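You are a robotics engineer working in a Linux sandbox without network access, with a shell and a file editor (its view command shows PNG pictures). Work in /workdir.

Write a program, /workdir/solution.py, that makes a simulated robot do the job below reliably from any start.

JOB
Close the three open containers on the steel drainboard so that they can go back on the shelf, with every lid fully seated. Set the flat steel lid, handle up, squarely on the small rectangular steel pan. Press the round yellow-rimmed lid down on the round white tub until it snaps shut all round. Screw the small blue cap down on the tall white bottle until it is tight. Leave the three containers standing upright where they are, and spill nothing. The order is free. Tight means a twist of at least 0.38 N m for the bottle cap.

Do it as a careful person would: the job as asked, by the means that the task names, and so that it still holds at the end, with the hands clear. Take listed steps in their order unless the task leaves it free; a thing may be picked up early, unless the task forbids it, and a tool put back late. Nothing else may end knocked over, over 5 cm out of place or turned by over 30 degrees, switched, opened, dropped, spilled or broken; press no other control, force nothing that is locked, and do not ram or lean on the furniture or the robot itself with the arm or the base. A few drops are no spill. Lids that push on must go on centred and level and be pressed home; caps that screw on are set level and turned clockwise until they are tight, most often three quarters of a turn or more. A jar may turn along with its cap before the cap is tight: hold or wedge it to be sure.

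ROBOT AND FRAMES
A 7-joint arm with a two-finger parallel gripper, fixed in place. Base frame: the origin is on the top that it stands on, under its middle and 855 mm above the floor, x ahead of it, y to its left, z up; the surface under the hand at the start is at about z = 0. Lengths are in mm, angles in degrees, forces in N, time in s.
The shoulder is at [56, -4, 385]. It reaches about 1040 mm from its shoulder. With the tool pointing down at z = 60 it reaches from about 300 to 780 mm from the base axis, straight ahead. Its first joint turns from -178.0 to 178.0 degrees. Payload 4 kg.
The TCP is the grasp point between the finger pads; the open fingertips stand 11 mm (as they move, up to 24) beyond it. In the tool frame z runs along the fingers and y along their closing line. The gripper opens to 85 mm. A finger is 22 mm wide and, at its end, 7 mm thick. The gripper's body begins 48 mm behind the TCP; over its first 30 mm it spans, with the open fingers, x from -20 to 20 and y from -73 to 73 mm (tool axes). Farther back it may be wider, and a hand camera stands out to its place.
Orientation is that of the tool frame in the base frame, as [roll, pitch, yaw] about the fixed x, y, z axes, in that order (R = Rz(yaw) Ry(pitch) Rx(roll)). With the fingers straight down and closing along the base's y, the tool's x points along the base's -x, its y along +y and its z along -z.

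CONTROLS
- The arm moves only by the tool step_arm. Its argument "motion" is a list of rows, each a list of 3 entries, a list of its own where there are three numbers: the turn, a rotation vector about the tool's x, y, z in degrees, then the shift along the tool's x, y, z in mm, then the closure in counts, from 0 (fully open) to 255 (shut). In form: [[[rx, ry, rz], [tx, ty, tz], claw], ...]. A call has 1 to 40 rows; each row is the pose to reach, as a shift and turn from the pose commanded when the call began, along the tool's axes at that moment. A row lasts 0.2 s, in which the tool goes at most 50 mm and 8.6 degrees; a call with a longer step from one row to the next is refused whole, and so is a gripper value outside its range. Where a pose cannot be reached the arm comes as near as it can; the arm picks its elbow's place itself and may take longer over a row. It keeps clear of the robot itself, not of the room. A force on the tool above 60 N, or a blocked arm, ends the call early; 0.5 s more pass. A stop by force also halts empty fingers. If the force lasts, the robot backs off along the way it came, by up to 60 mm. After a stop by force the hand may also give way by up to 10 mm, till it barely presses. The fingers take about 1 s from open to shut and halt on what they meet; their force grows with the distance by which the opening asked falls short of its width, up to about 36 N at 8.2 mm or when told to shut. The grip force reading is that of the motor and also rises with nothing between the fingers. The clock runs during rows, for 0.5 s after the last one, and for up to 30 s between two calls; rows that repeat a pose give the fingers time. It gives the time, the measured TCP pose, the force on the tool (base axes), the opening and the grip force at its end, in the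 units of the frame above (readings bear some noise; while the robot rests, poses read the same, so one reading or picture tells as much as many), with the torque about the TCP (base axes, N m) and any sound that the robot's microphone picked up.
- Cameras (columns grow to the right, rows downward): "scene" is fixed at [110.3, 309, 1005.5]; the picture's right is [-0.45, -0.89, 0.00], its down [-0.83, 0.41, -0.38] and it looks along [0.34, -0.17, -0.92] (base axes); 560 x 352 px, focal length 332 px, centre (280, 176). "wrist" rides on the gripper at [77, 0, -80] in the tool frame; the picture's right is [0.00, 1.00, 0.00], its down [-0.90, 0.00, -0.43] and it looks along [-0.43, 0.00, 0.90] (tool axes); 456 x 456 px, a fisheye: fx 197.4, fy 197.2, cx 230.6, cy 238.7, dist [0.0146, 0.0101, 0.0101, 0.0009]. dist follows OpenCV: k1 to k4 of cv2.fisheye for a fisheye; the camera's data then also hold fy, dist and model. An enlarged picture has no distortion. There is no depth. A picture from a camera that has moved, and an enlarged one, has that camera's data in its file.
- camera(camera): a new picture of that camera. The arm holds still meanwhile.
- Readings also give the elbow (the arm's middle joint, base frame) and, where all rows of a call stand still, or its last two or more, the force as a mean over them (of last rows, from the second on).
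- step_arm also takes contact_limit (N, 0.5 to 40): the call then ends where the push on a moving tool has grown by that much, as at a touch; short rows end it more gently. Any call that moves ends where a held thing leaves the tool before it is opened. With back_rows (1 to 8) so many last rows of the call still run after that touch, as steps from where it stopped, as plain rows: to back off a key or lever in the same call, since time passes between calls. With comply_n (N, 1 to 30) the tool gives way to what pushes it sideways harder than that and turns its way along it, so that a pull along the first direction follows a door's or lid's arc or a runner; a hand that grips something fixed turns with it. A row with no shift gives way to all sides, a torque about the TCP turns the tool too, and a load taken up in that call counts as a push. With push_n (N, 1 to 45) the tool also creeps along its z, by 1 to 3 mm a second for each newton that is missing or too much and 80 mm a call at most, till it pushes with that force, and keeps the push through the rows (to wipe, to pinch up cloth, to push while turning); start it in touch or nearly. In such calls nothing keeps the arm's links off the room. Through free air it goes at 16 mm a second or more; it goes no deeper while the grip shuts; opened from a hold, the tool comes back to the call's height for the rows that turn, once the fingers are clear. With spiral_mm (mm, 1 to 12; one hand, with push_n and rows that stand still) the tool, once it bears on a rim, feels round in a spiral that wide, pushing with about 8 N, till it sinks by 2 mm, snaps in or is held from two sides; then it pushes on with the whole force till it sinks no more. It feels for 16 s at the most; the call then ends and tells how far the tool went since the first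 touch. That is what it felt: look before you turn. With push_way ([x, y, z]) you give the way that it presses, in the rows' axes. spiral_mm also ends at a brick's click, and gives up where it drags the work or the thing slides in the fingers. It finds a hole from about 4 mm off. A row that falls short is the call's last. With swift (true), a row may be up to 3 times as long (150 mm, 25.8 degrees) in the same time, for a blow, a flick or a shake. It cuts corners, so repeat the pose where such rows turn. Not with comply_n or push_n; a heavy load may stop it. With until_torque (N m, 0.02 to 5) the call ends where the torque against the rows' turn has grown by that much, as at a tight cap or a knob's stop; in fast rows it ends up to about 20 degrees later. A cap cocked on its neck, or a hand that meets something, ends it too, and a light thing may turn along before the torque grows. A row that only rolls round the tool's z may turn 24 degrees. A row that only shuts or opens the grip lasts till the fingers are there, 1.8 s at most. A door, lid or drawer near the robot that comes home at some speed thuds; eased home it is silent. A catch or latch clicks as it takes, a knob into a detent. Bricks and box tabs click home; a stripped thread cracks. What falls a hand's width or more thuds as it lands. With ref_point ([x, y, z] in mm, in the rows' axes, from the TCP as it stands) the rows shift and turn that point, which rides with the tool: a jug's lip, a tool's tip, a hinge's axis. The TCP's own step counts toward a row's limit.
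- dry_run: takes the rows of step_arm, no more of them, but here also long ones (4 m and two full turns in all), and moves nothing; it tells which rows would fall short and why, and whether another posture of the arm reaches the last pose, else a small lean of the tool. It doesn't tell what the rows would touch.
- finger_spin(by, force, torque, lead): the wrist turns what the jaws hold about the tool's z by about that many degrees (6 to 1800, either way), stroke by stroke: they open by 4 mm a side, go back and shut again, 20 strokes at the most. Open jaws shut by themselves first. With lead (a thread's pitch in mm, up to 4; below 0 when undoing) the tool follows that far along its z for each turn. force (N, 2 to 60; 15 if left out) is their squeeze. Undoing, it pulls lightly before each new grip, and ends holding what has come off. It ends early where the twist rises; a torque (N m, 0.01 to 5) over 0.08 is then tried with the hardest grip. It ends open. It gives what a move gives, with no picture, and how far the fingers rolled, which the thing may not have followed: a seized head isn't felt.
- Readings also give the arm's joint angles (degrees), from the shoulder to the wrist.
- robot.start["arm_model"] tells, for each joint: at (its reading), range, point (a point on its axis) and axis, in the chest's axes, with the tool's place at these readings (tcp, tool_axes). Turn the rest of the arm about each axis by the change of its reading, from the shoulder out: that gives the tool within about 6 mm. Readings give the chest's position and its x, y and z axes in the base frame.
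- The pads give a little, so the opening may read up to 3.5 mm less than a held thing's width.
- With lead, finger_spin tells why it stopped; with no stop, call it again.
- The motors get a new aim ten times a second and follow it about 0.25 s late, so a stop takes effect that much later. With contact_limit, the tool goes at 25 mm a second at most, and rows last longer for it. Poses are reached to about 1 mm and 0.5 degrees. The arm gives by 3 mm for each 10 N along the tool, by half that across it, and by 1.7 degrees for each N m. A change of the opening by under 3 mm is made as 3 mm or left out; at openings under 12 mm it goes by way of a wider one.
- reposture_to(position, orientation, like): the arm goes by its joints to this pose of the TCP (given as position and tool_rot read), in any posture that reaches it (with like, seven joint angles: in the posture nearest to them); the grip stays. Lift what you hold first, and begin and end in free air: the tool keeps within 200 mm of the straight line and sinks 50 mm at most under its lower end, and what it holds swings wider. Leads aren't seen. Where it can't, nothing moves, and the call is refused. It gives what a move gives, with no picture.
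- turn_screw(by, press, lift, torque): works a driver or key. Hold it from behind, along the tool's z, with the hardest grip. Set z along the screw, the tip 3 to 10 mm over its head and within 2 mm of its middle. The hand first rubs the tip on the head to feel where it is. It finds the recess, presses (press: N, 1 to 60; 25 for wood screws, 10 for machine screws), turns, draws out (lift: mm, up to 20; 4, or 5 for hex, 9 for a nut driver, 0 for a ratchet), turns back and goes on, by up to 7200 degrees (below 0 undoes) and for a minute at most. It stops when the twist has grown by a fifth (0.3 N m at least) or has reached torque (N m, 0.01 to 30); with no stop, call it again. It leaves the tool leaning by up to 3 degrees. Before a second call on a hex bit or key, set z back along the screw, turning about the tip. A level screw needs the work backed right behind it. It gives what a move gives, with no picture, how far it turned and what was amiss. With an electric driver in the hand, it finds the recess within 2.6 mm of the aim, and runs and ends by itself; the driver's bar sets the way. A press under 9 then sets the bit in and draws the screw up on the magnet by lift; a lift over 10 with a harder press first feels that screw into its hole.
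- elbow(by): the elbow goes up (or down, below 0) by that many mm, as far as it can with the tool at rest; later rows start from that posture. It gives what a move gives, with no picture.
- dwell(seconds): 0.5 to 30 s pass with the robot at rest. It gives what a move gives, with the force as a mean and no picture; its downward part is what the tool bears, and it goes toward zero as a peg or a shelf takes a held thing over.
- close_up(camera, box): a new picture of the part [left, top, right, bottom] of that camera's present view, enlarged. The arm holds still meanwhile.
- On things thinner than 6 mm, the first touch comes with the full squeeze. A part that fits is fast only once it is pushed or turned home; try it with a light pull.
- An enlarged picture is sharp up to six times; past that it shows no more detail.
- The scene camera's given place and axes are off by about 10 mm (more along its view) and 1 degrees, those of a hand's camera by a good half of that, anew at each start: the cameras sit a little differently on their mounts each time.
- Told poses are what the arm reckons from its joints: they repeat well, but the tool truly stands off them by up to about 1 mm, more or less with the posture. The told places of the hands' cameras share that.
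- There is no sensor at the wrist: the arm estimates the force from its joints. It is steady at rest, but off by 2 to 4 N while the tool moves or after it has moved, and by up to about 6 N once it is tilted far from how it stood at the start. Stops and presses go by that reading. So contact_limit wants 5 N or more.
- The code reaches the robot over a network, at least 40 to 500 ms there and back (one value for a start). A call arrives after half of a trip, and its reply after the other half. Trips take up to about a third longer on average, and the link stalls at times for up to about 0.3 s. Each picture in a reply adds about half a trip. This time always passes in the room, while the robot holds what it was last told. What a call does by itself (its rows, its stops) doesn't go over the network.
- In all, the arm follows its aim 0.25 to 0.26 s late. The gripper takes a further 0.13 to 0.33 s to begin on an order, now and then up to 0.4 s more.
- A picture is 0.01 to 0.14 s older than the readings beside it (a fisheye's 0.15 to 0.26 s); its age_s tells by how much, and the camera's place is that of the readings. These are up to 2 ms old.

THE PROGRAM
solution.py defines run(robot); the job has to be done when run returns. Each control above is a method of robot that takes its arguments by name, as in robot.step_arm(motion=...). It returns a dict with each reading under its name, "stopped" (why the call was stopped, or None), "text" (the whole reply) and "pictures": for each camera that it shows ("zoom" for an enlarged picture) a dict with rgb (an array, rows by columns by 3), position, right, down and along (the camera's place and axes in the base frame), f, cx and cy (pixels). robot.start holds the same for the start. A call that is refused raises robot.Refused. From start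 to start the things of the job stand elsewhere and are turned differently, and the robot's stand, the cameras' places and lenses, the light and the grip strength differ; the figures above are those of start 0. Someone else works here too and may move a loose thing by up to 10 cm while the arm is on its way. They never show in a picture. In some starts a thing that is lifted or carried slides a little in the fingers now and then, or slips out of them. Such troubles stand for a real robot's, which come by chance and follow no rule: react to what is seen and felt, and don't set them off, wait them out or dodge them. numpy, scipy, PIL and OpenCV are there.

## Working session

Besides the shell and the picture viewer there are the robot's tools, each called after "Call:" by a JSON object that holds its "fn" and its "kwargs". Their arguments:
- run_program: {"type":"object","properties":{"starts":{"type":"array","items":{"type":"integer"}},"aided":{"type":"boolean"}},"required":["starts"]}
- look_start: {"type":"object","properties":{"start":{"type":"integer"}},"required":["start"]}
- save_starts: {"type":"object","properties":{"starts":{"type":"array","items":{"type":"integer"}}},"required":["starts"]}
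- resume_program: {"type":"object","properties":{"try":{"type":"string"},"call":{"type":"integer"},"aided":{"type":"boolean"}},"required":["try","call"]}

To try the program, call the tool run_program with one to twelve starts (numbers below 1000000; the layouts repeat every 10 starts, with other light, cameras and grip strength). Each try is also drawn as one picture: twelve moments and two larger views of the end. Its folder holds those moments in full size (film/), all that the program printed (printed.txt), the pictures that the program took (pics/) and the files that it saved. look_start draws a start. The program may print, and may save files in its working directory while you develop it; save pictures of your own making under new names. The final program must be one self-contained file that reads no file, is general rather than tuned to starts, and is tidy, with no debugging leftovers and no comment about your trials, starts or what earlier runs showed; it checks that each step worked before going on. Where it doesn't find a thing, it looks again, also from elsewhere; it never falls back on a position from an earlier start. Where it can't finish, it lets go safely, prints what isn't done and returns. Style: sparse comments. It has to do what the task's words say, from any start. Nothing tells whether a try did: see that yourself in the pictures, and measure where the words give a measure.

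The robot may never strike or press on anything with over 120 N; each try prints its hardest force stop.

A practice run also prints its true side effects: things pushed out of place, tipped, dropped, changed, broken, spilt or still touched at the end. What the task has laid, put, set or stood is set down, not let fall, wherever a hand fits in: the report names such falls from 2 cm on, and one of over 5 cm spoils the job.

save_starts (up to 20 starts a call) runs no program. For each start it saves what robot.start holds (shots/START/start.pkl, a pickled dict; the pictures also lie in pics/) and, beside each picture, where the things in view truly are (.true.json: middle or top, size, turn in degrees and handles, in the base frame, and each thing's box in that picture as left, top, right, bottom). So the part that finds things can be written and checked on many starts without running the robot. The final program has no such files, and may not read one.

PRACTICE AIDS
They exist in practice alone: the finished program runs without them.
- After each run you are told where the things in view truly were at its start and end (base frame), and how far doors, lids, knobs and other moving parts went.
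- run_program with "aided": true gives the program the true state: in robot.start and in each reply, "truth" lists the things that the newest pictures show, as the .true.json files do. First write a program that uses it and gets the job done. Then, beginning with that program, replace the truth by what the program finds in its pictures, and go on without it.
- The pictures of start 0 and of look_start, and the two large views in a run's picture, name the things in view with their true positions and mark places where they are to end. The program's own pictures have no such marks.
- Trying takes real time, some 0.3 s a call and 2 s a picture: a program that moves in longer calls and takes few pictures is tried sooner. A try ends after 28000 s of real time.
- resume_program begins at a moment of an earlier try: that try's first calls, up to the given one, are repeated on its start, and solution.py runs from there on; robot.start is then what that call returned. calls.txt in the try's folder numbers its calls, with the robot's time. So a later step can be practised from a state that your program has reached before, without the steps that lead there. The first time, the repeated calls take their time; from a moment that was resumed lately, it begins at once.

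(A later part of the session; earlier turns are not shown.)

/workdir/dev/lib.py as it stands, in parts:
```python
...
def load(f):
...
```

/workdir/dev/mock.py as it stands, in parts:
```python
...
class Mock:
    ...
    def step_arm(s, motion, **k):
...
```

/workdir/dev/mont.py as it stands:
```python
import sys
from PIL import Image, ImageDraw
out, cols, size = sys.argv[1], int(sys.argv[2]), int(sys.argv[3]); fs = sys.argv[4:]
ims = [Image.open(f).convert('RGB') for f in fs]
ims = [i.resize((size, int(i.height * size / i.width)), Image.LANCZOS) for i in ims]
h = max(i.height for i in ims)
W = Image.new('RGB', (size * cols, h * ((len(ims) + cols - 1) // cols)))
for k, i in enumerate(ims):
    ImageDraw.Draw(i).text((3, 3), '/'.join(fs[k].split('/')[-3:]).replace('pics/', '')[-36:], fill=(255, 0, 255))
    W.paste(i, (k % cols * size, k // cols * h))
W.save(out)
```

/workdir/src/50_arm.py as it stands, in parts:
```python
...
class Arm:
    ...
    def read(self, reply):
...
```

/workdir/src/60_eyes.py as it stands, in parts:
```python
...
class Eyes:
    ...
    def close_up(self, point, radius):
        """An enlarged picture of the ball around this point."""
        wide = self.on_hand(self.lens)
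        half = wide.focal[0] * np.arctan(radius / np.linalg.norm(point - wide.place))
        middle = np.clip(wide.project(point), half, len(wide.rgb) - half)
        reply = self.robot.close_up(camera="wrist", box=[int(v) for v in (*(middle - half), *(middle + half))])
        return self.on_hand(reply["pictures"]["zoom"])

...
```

```bash
cd /workdir; grep -B8 -A6 "== laid" runs/035_start29/trace.txt | cut -c1-170; cat > /tmp/a.py <<'E'
exec(open('/workdir/dev/lib.py').read())
for f in sorted(glob.glob('runs/035_*/log.pkl'),key=lambda f:int(f.split('start')[1].split('/')[0])):
    log=pickle.load(open(f,'rb'))
    e=[e for e in log if e['reach']=='hand' and e['name']=='yellow lid'][-1]
    print(f.split('/')[1],e['call'],'tcp z (17 above)',e['position'][2]-17,'pitch',np.degrees(np.arcsin(-e['rotation'][2,2])).round(1),'roll',np.degrees(np.arcsin(e['rotation'][2,0])).round(1),'side',np.sign(e['rotation'][2,1]),'lid z',e['truth']['lid']['centre'][2]-17,e['truth']['lid']['tilt'])
E
python /tmp/a.py; sed -n 153,164p runs/035_start29/calls.txt | tr '\n' ';'
```

```text
  [131] t219 sight yellow lid r12 ok sc 0.57 sh 0.63 err [-3.9 -4.1 -0. ] z 5.0 tilt 0 cam 170
[141] t241 lay_lid
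  [151] t261 sight tub r12 ok sc 0.34 sh 0.59 err [-2.4  3.   0. ] z 54.0 tilt 0 cam 230
  [152] in hand yellow lid: shift [8.9 3.1 2. ] tilt 11 true 11 err [-0.8  0.4  0.5] w 9.5
  [154] in hand yellow lid: shift [9.1 3.1 2.1] tilt 11 true 12 err [-1.   1.3  0.5] w 9.5
laid [-0.2 -0.1 -0.4] [ 1.3  2.4 -1.7] None
hooked [0.1 7.5 0.1] [ 0.9 -0.1 -3.2] 9.5
  !! moved soda crystals tub [383.0, -192.0, 54.0] [385.0, -140.0, 54.0]
  == laid [-14.   1. 135.] tilt 67 tub moved [-52.   2.   0.]
[161] t279 press_lid
  [169] t293 sight yellow lid r30 FAIL sc 0.56 sh 0.47 err [-1.9  0.6 -0. ] z 112.0 tilt 180 cam 251
  [170] t293 sight yellow lid r115 ok sc 0.56 sh 0.54 err [-0.1  1.2 -0. ] z 112.0 tilt 180 cam 251
  [175] t299 sight yellow lid r30 FAIL sc 0.55 sh 0.38 err [-0.4 -2.3 -0. ] z 112.0 tilt 180 cam 251
  [176] t299 sight yellow lid r115 ok sc 0.57 sh 0.35 err [ 0.7  0.3 -0. ] z 112.0 tilt 180 cam 251
  [179] t302 sight yellow lid r30 FAIL sc 0.55 sh 0.41 err [ 0.1  2.2 -0. ] z 112.0 tilt 180 cam 251
035_start0 150 tcp z (17 above) 156.0 pitch 9.6 roll 0.8 side 1.0 lid z 142.0 12
035_start1 139 tcp z (17 above) 155.9 pitch 8.5 roll -0.2 side -1.0 lid z 146.0 11
035_start3 155 tcp z (17 above) 155.4 pitch 11.1 roll 1.2 side -1.0 lid z 139.0 13
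035_start4 132 tcp z (17 above) 156.7 pitch 8.0 roll 0.3 side -1.0 lid z 143.0 12
035_start5 165 tcp z (17 above) 157.6 pitch 10.8 roll 1.0 side -1.0 lid z 140.0 14
035_start6 271 tcp z (17 above) 155.4 pitch 11.3 roll 2.2 side 1.0 lid z 140.0 13
035_start11 198 tcp z (17 above) 156.1 pitch 9.8 roll -0.5 side -1.0 lid z 143.0 11
035_start18 185 tcp z (17 above) 157.2 pitch 7.6 roll -1.1 side -1.0 lid z 144.0 11
035_start22 143 tcp z (17 above) 155.8 pitch 8.8 roll 0.1 side -1.0 lid z 142.0 12
035_start27 278 tcp z (17 above) 156.3 pitch 8.6 roll -0.0 side 1.0 lid z 145.0 10
035_start29 154 tcp z (17 above) 156.5 pitch 8.3 roll 0.9 side -1.0 lid z 144.0 12
035_start38 155 tcp z (17 above) 155.9 pitch 8.2 roll -0.5 side -1.0 lid z 144.0 11
153 264.2 s step_arm;154 264.2 s close_up;155 266.3 s step_arm;156 268.8 s step_arm;157 270.8 s step_arm;158 272.5 s step_arm;159 277.9 s step_arm;160 279.0 s step_arm;161 279.1 s camera;162 280.7 s step_arm;163 283.9 s reposture_to;164 286.3 s reposture_to;
```

```bash
cd /workdir; cat > solution.py <<'E'
import numpy as np
def run(robot):
    s = robot.start
    print(s['position'], s['tool_rot'], s['wrist_force'], s['width'], s['grasp_force'])
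    robot.close_up(camera='wrist', box=[130, 150, 330, 350])
    for k in range(5):
        r = robot.step_arm(motion=[[[0,0,0],[0,0,-2*(i+1)],207] for i in range(3)])
        c = robot.close_up(camera='wrist', box=[130, 150, 330, 350])
        print(r['position'], r['wrist_force'], r['width'], [(t['centre'], t['tilt']) for t in c['truth'] if t['name'] in ('lid','soda crystals tub')])
E
```

```text
(no output)
```

Call:
{"fn": "resume_program", "kwargs": {"try": "035_start29", "call": 158, "aided": true}}

```text
start 29: the program ran to its end; ended at 279 s after 11 calls; force stops 0; side effects: soda tub/cap is still touched; picture: runs/036_start29/film.png
truly, at the start (base frame, mm): steel pan lid middle [385.0, 153.0, 18.0], turned 69.0 degrees; sixth size steel pan middle [559.0, -30.0, 33.0], turned 20.0 degrees; soda crystals tub middle [383.0, -192.0, 54.0], turned 167.0 degrees; pot detergent bottle middle [291.0, -390.0, 119.0], turned -92.0 degrees; bottle cap middle [290.0, -35.0, 9.0], turned -135.0 degrees
truly, at the end (base frame, mm): steel pan lid middle [385.0, 153.0, 18.0], turned 69.0 degrees; sixth size steel pan middle [559.0, -30.0, 33.0], turned 20.0 degrees; soda crystals tub middle [385.0, -167.0, 54.0], turned 168.0 degrees; pot detergent bottle middle [291.0, -390.0, 119.0], turned -92.0 degrees; lid middle [385.0, -168.0, 116.0], turned 121.0 degrees; bottle cap middle [290.0, -35.0, 9.0], turned -135.0 degrees
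[392.7, -121.3, 128.4] [-98.1, -0.4, -179.9] [0.8, 2.6, -1.4] 16.0 0.1
[392.2, -116.1, 129.4] [-0.2, -0.2, -1.2] 16.0 [([383.0, -191.0, 54.0], 0), ([383.0, -191.0, 114.0], 9)]
[392.4, -109.8, 130.2] [0.7, 1.2, -0.9] 16.0 [([384.0, -185.0, 54.0], 0), ([384.0, -185.0, 115.0], 9)]
[392.9, -104.1, 131.0] [-0.3, 0.4, -0.6] 16.0 [([384.0, -179.0, 54.0], 0), ([384.0, -180.0, 115.0], 10)]
[392.3, -98.3, 132.2] [0.4, 0.6, -1.1] 16.0 [([385.0, -173.0, 54.0], 0), ([385.0, -174.0, 116.0], 11)]
[392.2, -91.9, 133.0] [0.3, 0.6, -1.2] 16.0 [([385.0, -167.0, 54.0], 0), ([385.0, -168.0, 116.0], 11)]
```

```bash
cd /workdir; python dev/mont.py /tmp/m.png 3 520 $(ls runs/036_start29/pics/*zoom.png | tail -6 | sed -n '1p;3p;6p')
```

```text
(no output)
```

View /tmp/m.png

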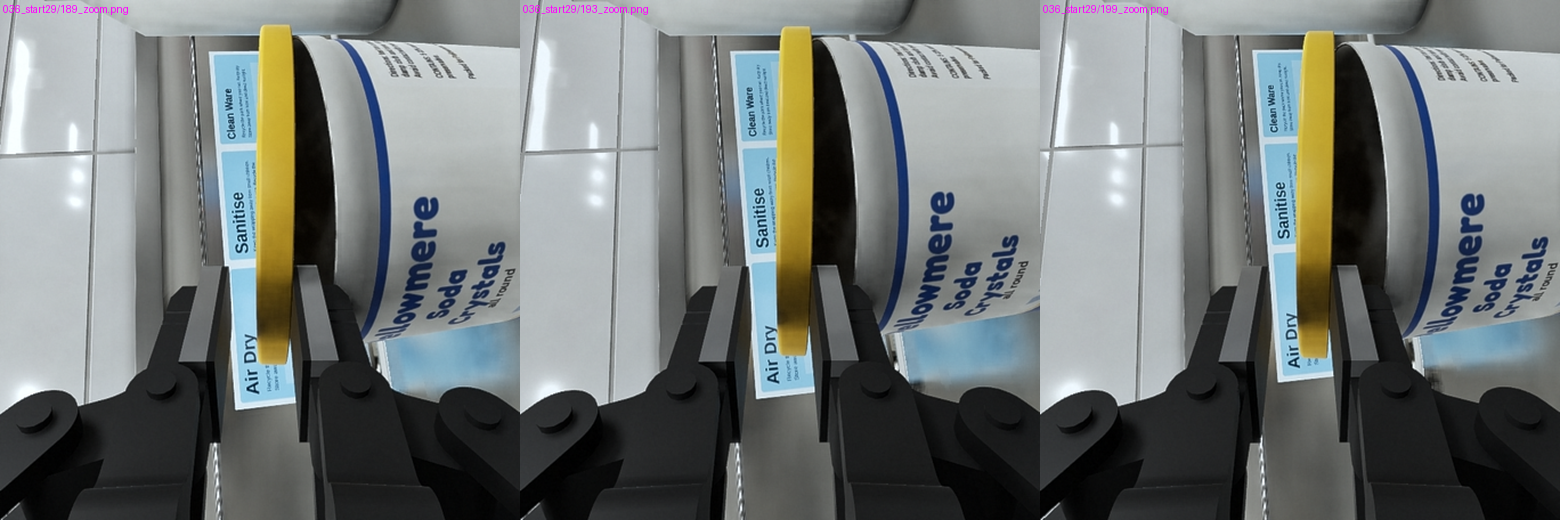

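```bash
cd /workdir && wc -l src/*.py && ls runs | tail -30
```

```text
   68 src/10_head.py
   65 src/20_kin.py
  213 src/30_view.py
   81 src/40_space.py
   61 src/45_things.py
  171 src/50_arm.py
  105 src/60_eyes.py
  166 src/70_scout.py
  458 src/80_jobs.py
 1388 total
030_start7
030_start8
031_start0
031_start1
031_start11
031_start18
031_start2
031_start3
031_start4
031_start5
031_start6
031_start7
031_start8
031_start9
032_start11
033_start1
034_start1
035_start0
035_start1
035_start11
035_start18
035_start22
035_start27
035_start29
035_start3
035_start38
035_start4
035_start5
035_start6
036_start29
```

```bash
cd /workdir && cat src/80_jobs.py
```

```text
# Heights of the TCP (mm) and the width between the pads at each grip.
CAP_GRIP, CAP_WIDTH = 25.0, 44.5
HANDLE_GRIP, HANDLE_WIDTH = 37.0, 7.6
RIM_GRIP, RIM_WIDTH = 5.5, 9.2
FINGERTIP = 24.4
LID_AHEAD = 69.4          # from the TCP to the middle of the pinched lid
LID_INSIDE = 22.0         # from the basin's edge to the middle of the lid, ready for the pinch
DRAG_SHARE = 0.9          # how far the lid follows the fingertips that drag it
LAY_TILT, LAY_HEIGHT, LAY_BEYOND = 11.0, 110.5, 7.0
CAP_SET, CAP_DOWN = 226.0, 241.0      # the cap's underside when set on, and its top when screwed down
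PRESS_FORCE, LEAST_PRESS = 53.0, 42.0     # each newton holds the bottle by about 0.01 N m
# How far a held thing may shift (mm) and tilt (degrees) along and about the tool's axes.
LID_PLAY, CAP_PLAY = np.array([12, 2, 10, 35, 0, 8]), np.array([10, 1, 8, 0, 20, 0])
PLATE_BALLS = np.array([(x, y, 33, 35) for x in (-58, 0, 58) for y in (-52, 0, 52)], float)


def cap_grip(place, foot, upright, lean, back=0.0):
    """The pose that holds the cap with its underside at that height, or lies so far back from it."""
    tool = upright @ turn("y", lean)
    return at(place, foot + 9 + abs(lean) / 10) - (CAP_GRIP - 9 + back) * tool[:, 2], tool


def cap_press(top, yaw, above):
    """The pose, with the hand nearly level, that lays both fingertips on the rim of the cap's top."""
    tool = downward(yaw) @ turn("y", 82)
    return top + above * UP - tool @ (-11, 0, 23), tool


class Worker:
    """Does the three jobs. Each can be begun again wherever it broke off."""

    def __init__(self, robot):
        things = make_things()
        self.lid, self.cap, self.tub, self.pan, self.plate, self.bottle = things
        self.space = Space(things)
        self.arm = Arm(robot, self.space)
        self.eyes = eyes = Eyes(robot, self.arm)
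        eyes.find_room([eyes.view(picture, camera) for camera, picture in robot.start["pictures"].items()])
        self.scout = Scout(self.arm, eyes, self.bottle)
        self.held, self.way_in, self.grasp, self.cap_down = None, None, None, False

    def attempt(self, job):
        for _ in range(6):
            try:
                self.clear_hand()
                if not self.space.surveyed:
                    self.scout.survey()
                if not self.scout.calibrated:
                    self.scout.calibrate(self.lid)
                job()
                return True
            except (Trouble, self.arm.robot.Refused) as trouble:
                print(f"Trouble: {trouble}")
                with suppress(Trouble, self.arm.robot.Refused):
                    self.clear_hand()
                self.space.surveyed &= isinstance(trouble, Moved)
        return False

    def grip(self, thing, width, balls, way_in):
        arm = self.arm
        arm.move(opening=0, hold=2)
        if abs(arm.width - width) > 3:
            arm.move(opening=width + 20, hold=2)
            raise Trouble(f"the grip missed the {thing.name}")
        self.held, self.way_in = (thing, width), way_in
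        base, axis = (thing.summit, -UP) if thing.upside_down else (at(thing.pose, thing.foot), UP)
        self.grasp = (base - arm.position) @ arm.rotation, axis @ arm.rotation
        arm.load, arm.level_axis = np.array(balls, float), self.grasp[1]
        self.space.things.remove(thing)

    def check_grip(self):
        thing, width = self.held
        if abs(self.arm.width - width) > 3:
            raise Trouble(f"the {thing.name} has slipped out")

    def aim(self, place, axis, play):
        """The pose that has the held thing's base and axis there, by how it now sits in the fingers."""
        self.check_grip()
        base, own = self.eyes.in_hand(self.held[0], *self.grasp, play)
        tool = swing(self.arm.rotation @ own, axis) @ self.arm.rotation
        return place - tool @ base, tool

    def hand_over(self, place=None):
        """The held thing is no longer carried."""
        thing, _ = self.held
        thing.on, thing.sure, self.held = place, place is not None, None
        thing.pose = place.pose if place else thing.pose
        self.arm.load, self.arm.level_axis = NO_LOAD, None
        self.space.things = [other for other in (self.lid, self.cap, self.tub, self.pan, self.plate, self.bottle)]

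    def clear_hand(self):
        """Sets a held thing back where it was taken, and withdraws."""
        arm = self.arm
        if self.held and abs(arm.width - self.held[1]) < 3:
            arm.rise(arm.position[2] + 40)
            arm.travel([self.way_in])
            for place, tool in self.way_in[1:]:
                if arm.move(place, tool, contact_limit=8):
                    break
        if self.held:
            arm.move(opening=self.held[1] + 20, hold=2)
            self.hand_over()
        if arm.position[2] < 290:
            arm.move(arm.position - 45 * arm.rotation[:, 2], step=8)
            arm.rise(290)

    # The tub

    def close_tub(self):
        if not self.lid.on:
            self.scout.find(self.tub)
            self.slide_lid_over_edge()
            self.pinch_lid()
            self.lay_lid()
        self.press_lid()

    def pinch_paths(self, middle):
        paths = []
        for yaw in self.space.room[2] + np.arange(50, 131, 10):
            for side in (1, -1):
                grip = at(middle, RIM_GRIP) - LID_AHEAD * heading(yaw)
                back = grip - 45 * heading(yaw)
                paths.append([(place, sideways(yaw, side)) for place in (at(back, 170), back, grip, at(grip, 170))])
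        return paths

    def place_at_edge(self):
        """Where the lid should overhang the basin: near, with a free way there and room for the pinch."""
        lid, space = self.lid, self.space
        x = space.to_room(lid.summit)[0]
        places = [space.to_base((spot, LID_INSIDE, 0)) for spot in (x, *range(-440, -199, 40))]
        options = [(place, path) for place in places for path in self.pinch_paths(place)]
        bias = []
        for place, path in options:
            gaps = post_gaps(np.linspace(lid.summit, place, 12), space.posts([lid])).min(1) - lid.radius
            bias.append(apart(place, lid.pose) / 12 + 10 * max(0, min(gaps[0], 12) - gaps.min()))
        return options[self.arm.plan([path for _, path in options], np.array(bias), [lid], 40)[0]][0]

    def slide_lid_over_edge(self):
        """The lid is too wide for the jaws and too flat to get under, so it is slid till it overhangs."""
        arm, lid, level = self.arm, self.lid, self.lid.top + FINGERTIP
        goal = self.place_at_edge()
        arm.move(opening=0)

        def paths():
            return [path + [(at(goal, z), path[0][1]) for z in (level, 60)] for path in descents(lid, (level,))]

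        for _ in range(6):
            path = self.scout.approach(lid, paths, skip=[lid])
            along, inside, _ = self.space.to_room(at(lid.pose, 0)) - self.space.to_room(goal)
            if abs(inside) < 6 and abs(along) < 20:
                lid.upside_down = self.eyes.shows_underside(lid)
                return
            way, left = heading(bearing(goal - lid.pose)), apart(goal, lid.pose)
            stroke = min(left / DRAG_SHARE + 2, left + LID_INSIDE - 5, 150)
            arm.go(*path[1])
            arm.feel_to(at(lid.pose - (8 + stroke / 10) * way, level + 12))
            self.scout.confirm(lid)
            if not arm.touch(FINGERTIP + 1):
                raise Moved("the fingers missed the yellow lid")
            arm.move(arm.position - 3 * UP, step=2)
            print("drag", round(stroke), arm.position, arm.force)
            arm.move(arm.position + stroke * way, step=12)
            print("dragged", arm.position, arm.force)
            arm.move(arm.position + 20 * UP, step=5)
            arm.rise(150)
            lid.pose = lid.pose + DRAG_SHARE * stroke * way
        raise Trouble("the yellow lid does not slide to the edge")

    def pinch_lid(self):
        arm, lid = self.arm, self.lid
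        arm.move(opening=40)
        paths = self.pinch_paths(lid.pose)
        path = paths[arm.travel(paths, skip=[lid])]
        self.scout.confirm(lid, 10)
        arm.feel_to(path[1][0])
        arm.feel_to(path[2][0], step=6)
        self.grip(lid, RIM_WIDTH, [(0, 0, LID_AHEAD, 60)], path[:1:-1])
        arm.feel_to(at(arm.position, 15))
        arm.feel_to(at(arm.position + 45 * heading(self.space.room[2] + 90), 55))
        arm.go(at(arm.position, 150), step=15)
        self.check_grip()

    def lay_lid(self):
        """The far side of the lid is hooked over the rim; the near side drops on as the fingers draw back."""
        arm, tub = self.arm, self.tub
        side = np.sign(self.grasp[1][1])
        for _ in range(3):
            paths = []
            for yaw in ALL_ROUND:
                tool, back = sideways(yaw, side, LAY_TILT - 3), -45 * heading(yaw)
                low = at(tub.pose, LAY_HEIGHT + 18) - LID_AHEAD * heading(yaw)
                paths.append([(place, tool) for place in (at(low, 230), low, low + back, at(low + back, 200))])
            yaw = ALL_ROUND[arm.travel(paths, skip=[tub], opening=16)]
            self.check_grip()
            with suppress(Moved):
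                self.scout.confirm(tub)
                break
            self.scout.find(tub)
        else:
            raise Trouble("the tub is not to be seen under the lid")
        axis = turn("z", yaw) @ turn("y", LAY_TILT) @ UP
        for above in (45, 17):
            place, tool = self.aim(at(tub.pose + LAY_BEYOND * heading(yaw), LAY_HEIGHT), axis, LID_PLAY)
            arm.feel_to(place + above * UP, rotation=tool)
        arm.move(place, step=2, contact_limit=6)
        print("laid", arm.position - place, arm.force, arm.stopped)
        arm.move(arm.position - (LAY_BEYOND + 2) * heading(yaw), step=1.5)
        print("hooked", arm.position - place, arm.force, arm.width)
        self.check_grip()
        arm.move(opening=16, hold=3)
        self.hand_over(tub)
        self.lid.upside_down = arm.heard_snap = False
        arm.move(arm.position - 45 * arm.rotation[:, 2], step=2)
        arm.rise(200)

    def press_lid(self):
        """Feels whether the lid lies level, rubs it towards its high side if not, and presses it all round."""
        arm, lid = self.arm, self.lid
        level = self.tub.top + 5 + FINGERTIP
        ring = 42 * np.array([heading(angle) for angle in range(0, 360, 60)])
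        arm.move(opening=0)

        def paths():
            return [path + [(path[-1][0] + size * spot, path[-1][1]) for spot in ring]
                    for size in (1, 0.5) for path in descents(lid, (level,), ALL_ROUND[::2])]

        def feel(spot, push=None):
            arm.feel_to(at(spot, level + 12))
            if not arm.touch(level - 10):
                raise Moved("the fingers missed the yellow lid")
            if push:
                arm.move(hold=7, push_n=push)
            height = arm.position[2]
            arm.move(at(spot, level + 14), step=5)
            return height

        for _ in range(6):
            path = self.scout.approach(lid, paths, np.repeat((0, 60), len(paths()) // 2), 0.75, skip=[lid, self.tub])
            arm.go(*path[1])
            arm.go(path[2][0] + 30 * UP)
            slope = np.array([feel(spot) for spot, _ in path[3::2]]) @ ring[::2] / 63
            print("slope", slope)
            if np.linalg.norm(slope) < 1:
                heights = [feel(spot, 35) for spot, _ in path[2:]]
                print("tub", arm.heard_snap, np.round(heights, 1) - FINGERTIP)
                if arm.heard_snap and np.ptp(heights) < 1.5:
                    return
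            else:
                way = heading(bearing(slope))
                arm.feel_to(at(lid.pose - 20 * way, level + 12))
                arm.touch(level - 10)
                arm.move(arm.position + 14 * way, step=2, push_n=6)
            arm.move(arm.position + 40 * UP, step=10)
        raise Trouble("the yellow lid does not snap shut")

    # The pan

    def close_pan(self):
        arm, plate, pan = self.arm, self.plate, self.pan
        if not plate.on:
            self.scout.find(pan)
            self.take_plate()
            self.lift_plate()
            path = self.scout.approach(pan, self.ways_to_pan, strictness=0.5, wary=False, skip=[pan], opening=30)
            self.check_grip()
            if abs(self.eyes.roll_in_hand(plate, arm.position - 6 * UP)) > 12:
                raise Trouble("the steel lid hangs askew")
            arm.go(*path[1], step=20)
            self.set_plate(*path[2])
        for _ in range(4):
            self.scout.find(plate)
            print("plate", plate.pose - pan.pose)
            if apart(plate.pose, pan.pose) < 2.5 and abs(wrap(plate.pose[2] - pan.pose[2], 180)) < 1.5:
                return
            self.take_plate()
            arm.go(arm.position + 10 * UP, step=5)
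            self.set_plate(at(pan.pose, arm.position[2]), turn("z", wrap(pan.pose[2] - plate.pose[2], 180)) @ arm.rotation)
        raise Trouble("the steel lid does not sit squarely")

    def ways_to_pan(self):
        """The held lid hides what is under it, so these paths begin beside the pan."""
        pan, paths = self.pan, []
        for distance in (160, 200, 300):
            for yaw in pan.pose[2] + ALL_ROUND:
                place, tool = overlook(pan, yaw, distance, 0.4 * distance - 20)
                square = downward(yaw - wrap(yaw - pan.pose[2], 180))
                paths.append([(place, tool)] + [(at(pan.pose, z), square) for z in (place[2], pan.seat + HANDLE_GRIP + 12)])
        return paths

    def take_plate(self):
        arm, plate = self.arm, self.plate
        height = plate.foot + HANDLE_GRIP
        arm.move(opening=40)
        path = self.scout.approach(plate, lambda: descents(plate, (height + 30, height), plate.pose[2] + np.array([0, 180])), skip=[plate, plate.on])
        arm.go(*path[1])
        arm.feel_to(path[2][0])
        self.scout.confirm(plate)
        arm.feel_to(path[3][0])
        self.grip(plate, HANDLE_WIDTH, PLATE_BALLS, path[1:])

    def lift_plate(self):
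        """Draws the lid out from under what may overhang it before it goes up."""
        arm, space = self.arm, self.space
        rim = np.array([(point.real, point.imag, 20) for point in self.plate.fine[0].points]) @ arm.rotation.T
        shifts = np.array([size * heading(angle) for size in (0, 15, 30, 45) for angle in ALL_ROUND])
        points = arm.position + rim + shifts[:, None]
        gaps = np.dstack([box_gaps(points, STAND[None]), box_gaps(space.to_room(points), FURNITURE),
                          post_gaps(points, space.posts())]).min(1)
        shift = shifts[np.argmin((np.maximum(12 - gaps, 0) ** 2).sum(1) + np.linalg.norm(shifts, axis=1))]
        arm.feel_to(arm.position + 10 * UP)
        arm.feel_to(arm.position + shift + 5 * UP)
        arm.go(at(arm.position, 140), step=15)
        self.check_grip()

    def set_plate(self, place, tool):
        arm = self.arm
        arm.feel_to(place, rotation=tool)
        if not arm.touch(self.pan.seat + HANDLE_GRIP - 10):
            raise Trouble("the steel lid does not meet the pan")
        self.check_grip()
        arm.move(opening=40, hold=2)
        self.hand_over(self.pan)
        arm.rise(180)

    # The bottle

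    def close_bottle(self):
        if not self.cap.on:
            self.scout.find(self.bottle)
            self.set_cap(self.take_cap())
        if not self.cap_down:
            self.run_cap_down()
        self.tighten_cap()

    def take_cap(self):
        """Grips the cap, leaning away from a close neighbour if need be; gives the lean."""
        arm, cap, leans = self.arm, self.cap, (0, 25, -25)

        def paths():
            return [[(place, tool)] + [cap_grip(cap.pose, 0, tool, lean, back) for back in (place[2] - 25, 30, 0)]
                    for lean in leans for (place, tool), _ in descents(cap, ())]

        arm.move(opening=65)
        path = self.scout.approach(cap, paths, np.repeat(np.abs(leans), len(paths()) // 3), skip=[cap])
        arm.go(*path[1])
        arm.feel_to(path[2][0])
        self.scout.confirm(cap)
        arm.feel_to(path[3][0])
        self.grip(cap, CAP_WIDTH, [(0, 0, 16, 24)], path[1:])
        arm.feel_to(path[2][0])
        arm.go(*path[1], step=15)
        self.check_grip()
        return round(np.degrees(np.arcsin(path[3][1][2, 0])))

    def set_cap(self, lean):
        """Lets go only once the cap has sunk over the neck."""
        arm, bottle = self.arm, self.bottle

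        def paths():
            views = [path[0] for path in descents(bottle, ())]
            return [[view] + [cap_grip(bottle.pose, z, view[1], lean) for z in (bottle.top + 20, CAP_SET)] for view in views]

        for aside in (0, 0, 3, -3):
            path = self.scout.approach(bottle, paths, skip=[bottle], opening=60)
            arm.go(*path[1], step=20)
            place, tool = self.aim(at(bottle.pose + aside * path[0][1][:, 0], CAP_SET), UP, CAP_PLAY)
            arm.go(place + 20 * UP, tool, step=15)
            met = arm.touch(place[2] - 6)
            self.check_grip()
            print("set", met, arm.position - place)
            if met and arm.position[2] < place[2] + 4:
                arm.move(opening=60, hold=2)
                self.hand_over(bottle)
                arm.move(arm.position + 35 * UP, step=8)
                return
            arm.go(place + 45 * UP, step=8)
        raise Trouble("the blue cap does not go onto the neck")

    def run_cap_down(self):
        """Turns the cap by its wall till it is on its seat."""
        arm, cap, stroke = self.arm, self.cap, 128
        height = cap.foot + CAP_GRIP - 2
        arm.move(opening=60)

        def paths():
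            return [path + [(path[-1][0], path[-1][1] @ turn("z", stroke * share)) for share in (0.5, 1)]
                    for path in descents(cap, (height + 30, height))]

        path = self.scout.approach(cap, paths, skip=[cap, self.bottle])
        arm.go(*path[1])
        arm.go(*path[2], step=15)
        self.scout.confirm(cap)
        place, tool = path[3]
        arm.feel_to(place)
        for _ in range(2):
            arm.move(rotation=tool, twist=20)
            arm.move(opening=0, hold=2)
            if abs(arm.width - CAP_WIDTH) > 2:
                arm.move(opening=60, hold=2)
                raise Trouble("the blue cap is not level on the neck")
            arm.move(hold=4, push_n=12)
            arm.move(rotation=arm.rotation @ turn("z", stroke), push_n=12, twist=20)
            print("stroke", arm.position - place, arm.torque, arm.width)
            arm.move(hold=4, push_n=1)
            arm.move(opening=60)
        arm.move(arm.position + 35 * UP, step=8)
        cap.pose, self.cap_down = at(arm.position, 0), True

    def tighten_cap(self):
        """The bottle is held by pressing it down on the board, through the fingertips that turn the cap."""
        arm, cap, stroke = self.arm, self.cap, 14
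        arm.move(opening=35)
        self.scout.find(cap)
        top = at(cap.pose, CAP_DOWN)
        paths = [[cap_press(top, yaw - stroke * strokes, above) for strokes, above in ((0, 60), (0, 12), (0, 0), (2, 0), (2, 60))]
                 for yaw in ALL_ROUND]
        path = paths[arm.travel(paths, skip=[cap, self.bottle], push=PRESS_FORCE)]
        self.scout.confirm(cap)
        arm.feel_to(path[1][0])
        free, pushes = arm.force, []
        met = arm.touch(path[2][0][2] - 6)
        print("flat touch", met, arm.position - path[2][0], free, arm.joints, 1000 * arm.kinematics.wrist_lever(arm.joints[None]))
        self.cap_down = met and arm.position[2] < path[2][0][2] + 2.2
        if self.cap_down:
            upright, pivot = arm.rotation[2], (top - arm.position) @ arm.rotation
            for _ in range(2):
                pushes.append(self.bear_down(PRESS_FORCE, free, upright))
                spin = Rotation.from_rotvec(-stroke * upright, degrees=True).as_matrix()
                if arm.move(rotation=arm.rotation @ spin, hold=0, ref_point=pivot.tolist()):
                    pushes[-1] = 0
                print("swung", arm.force - free, arm.position - path[2][0], arm.rotation[2] - upright, arm.width, arm.stopped)
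            self.bear_down(0, free, upright)
        arm.move(arm.position + 60 * UP, step=8)
        if max(pushes, default=0) < LEAST_PRESS:
            raise Trouble("the blue cap is not tight")

    def bear_down(self, force, free, upright):
        """Brings the push near to that force, as far as the wrist can, and keeps it straight; gives the push."""
        arm = self.arm
        for _ in range(7):
            before = arm.force - free
            missing = force - max(arm.force[2], before[2])
            if abs(missing) < 3:
                break
            arm.move(arm.position + at(before / 2.5, 0) - np.clip(missing / 2.3, -6, 10) * arm.rotation @ upright, step=3)
            print("  push", arm.force - free, arm.position, arm.width)
            if abs((arm.force - free - before)[2]) < min(abs(missing) / 5, 3):
                break
        return (arm.force - free)[2]


def run(robot):
    worker = Worker(robot)
    jobs = {"the tub": worker.close_tub, "the pan": worker.close_pan, "the bottle": worker.close_bottle}
    undone = [name for name, job in jobs.items() if not worker.attempt(job)]
    with suppress(Trouble):
        worker.clear_hand()
    print(f"Not closed: {', '.join(undone)}." if undone else "All three containers are closed.")
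```

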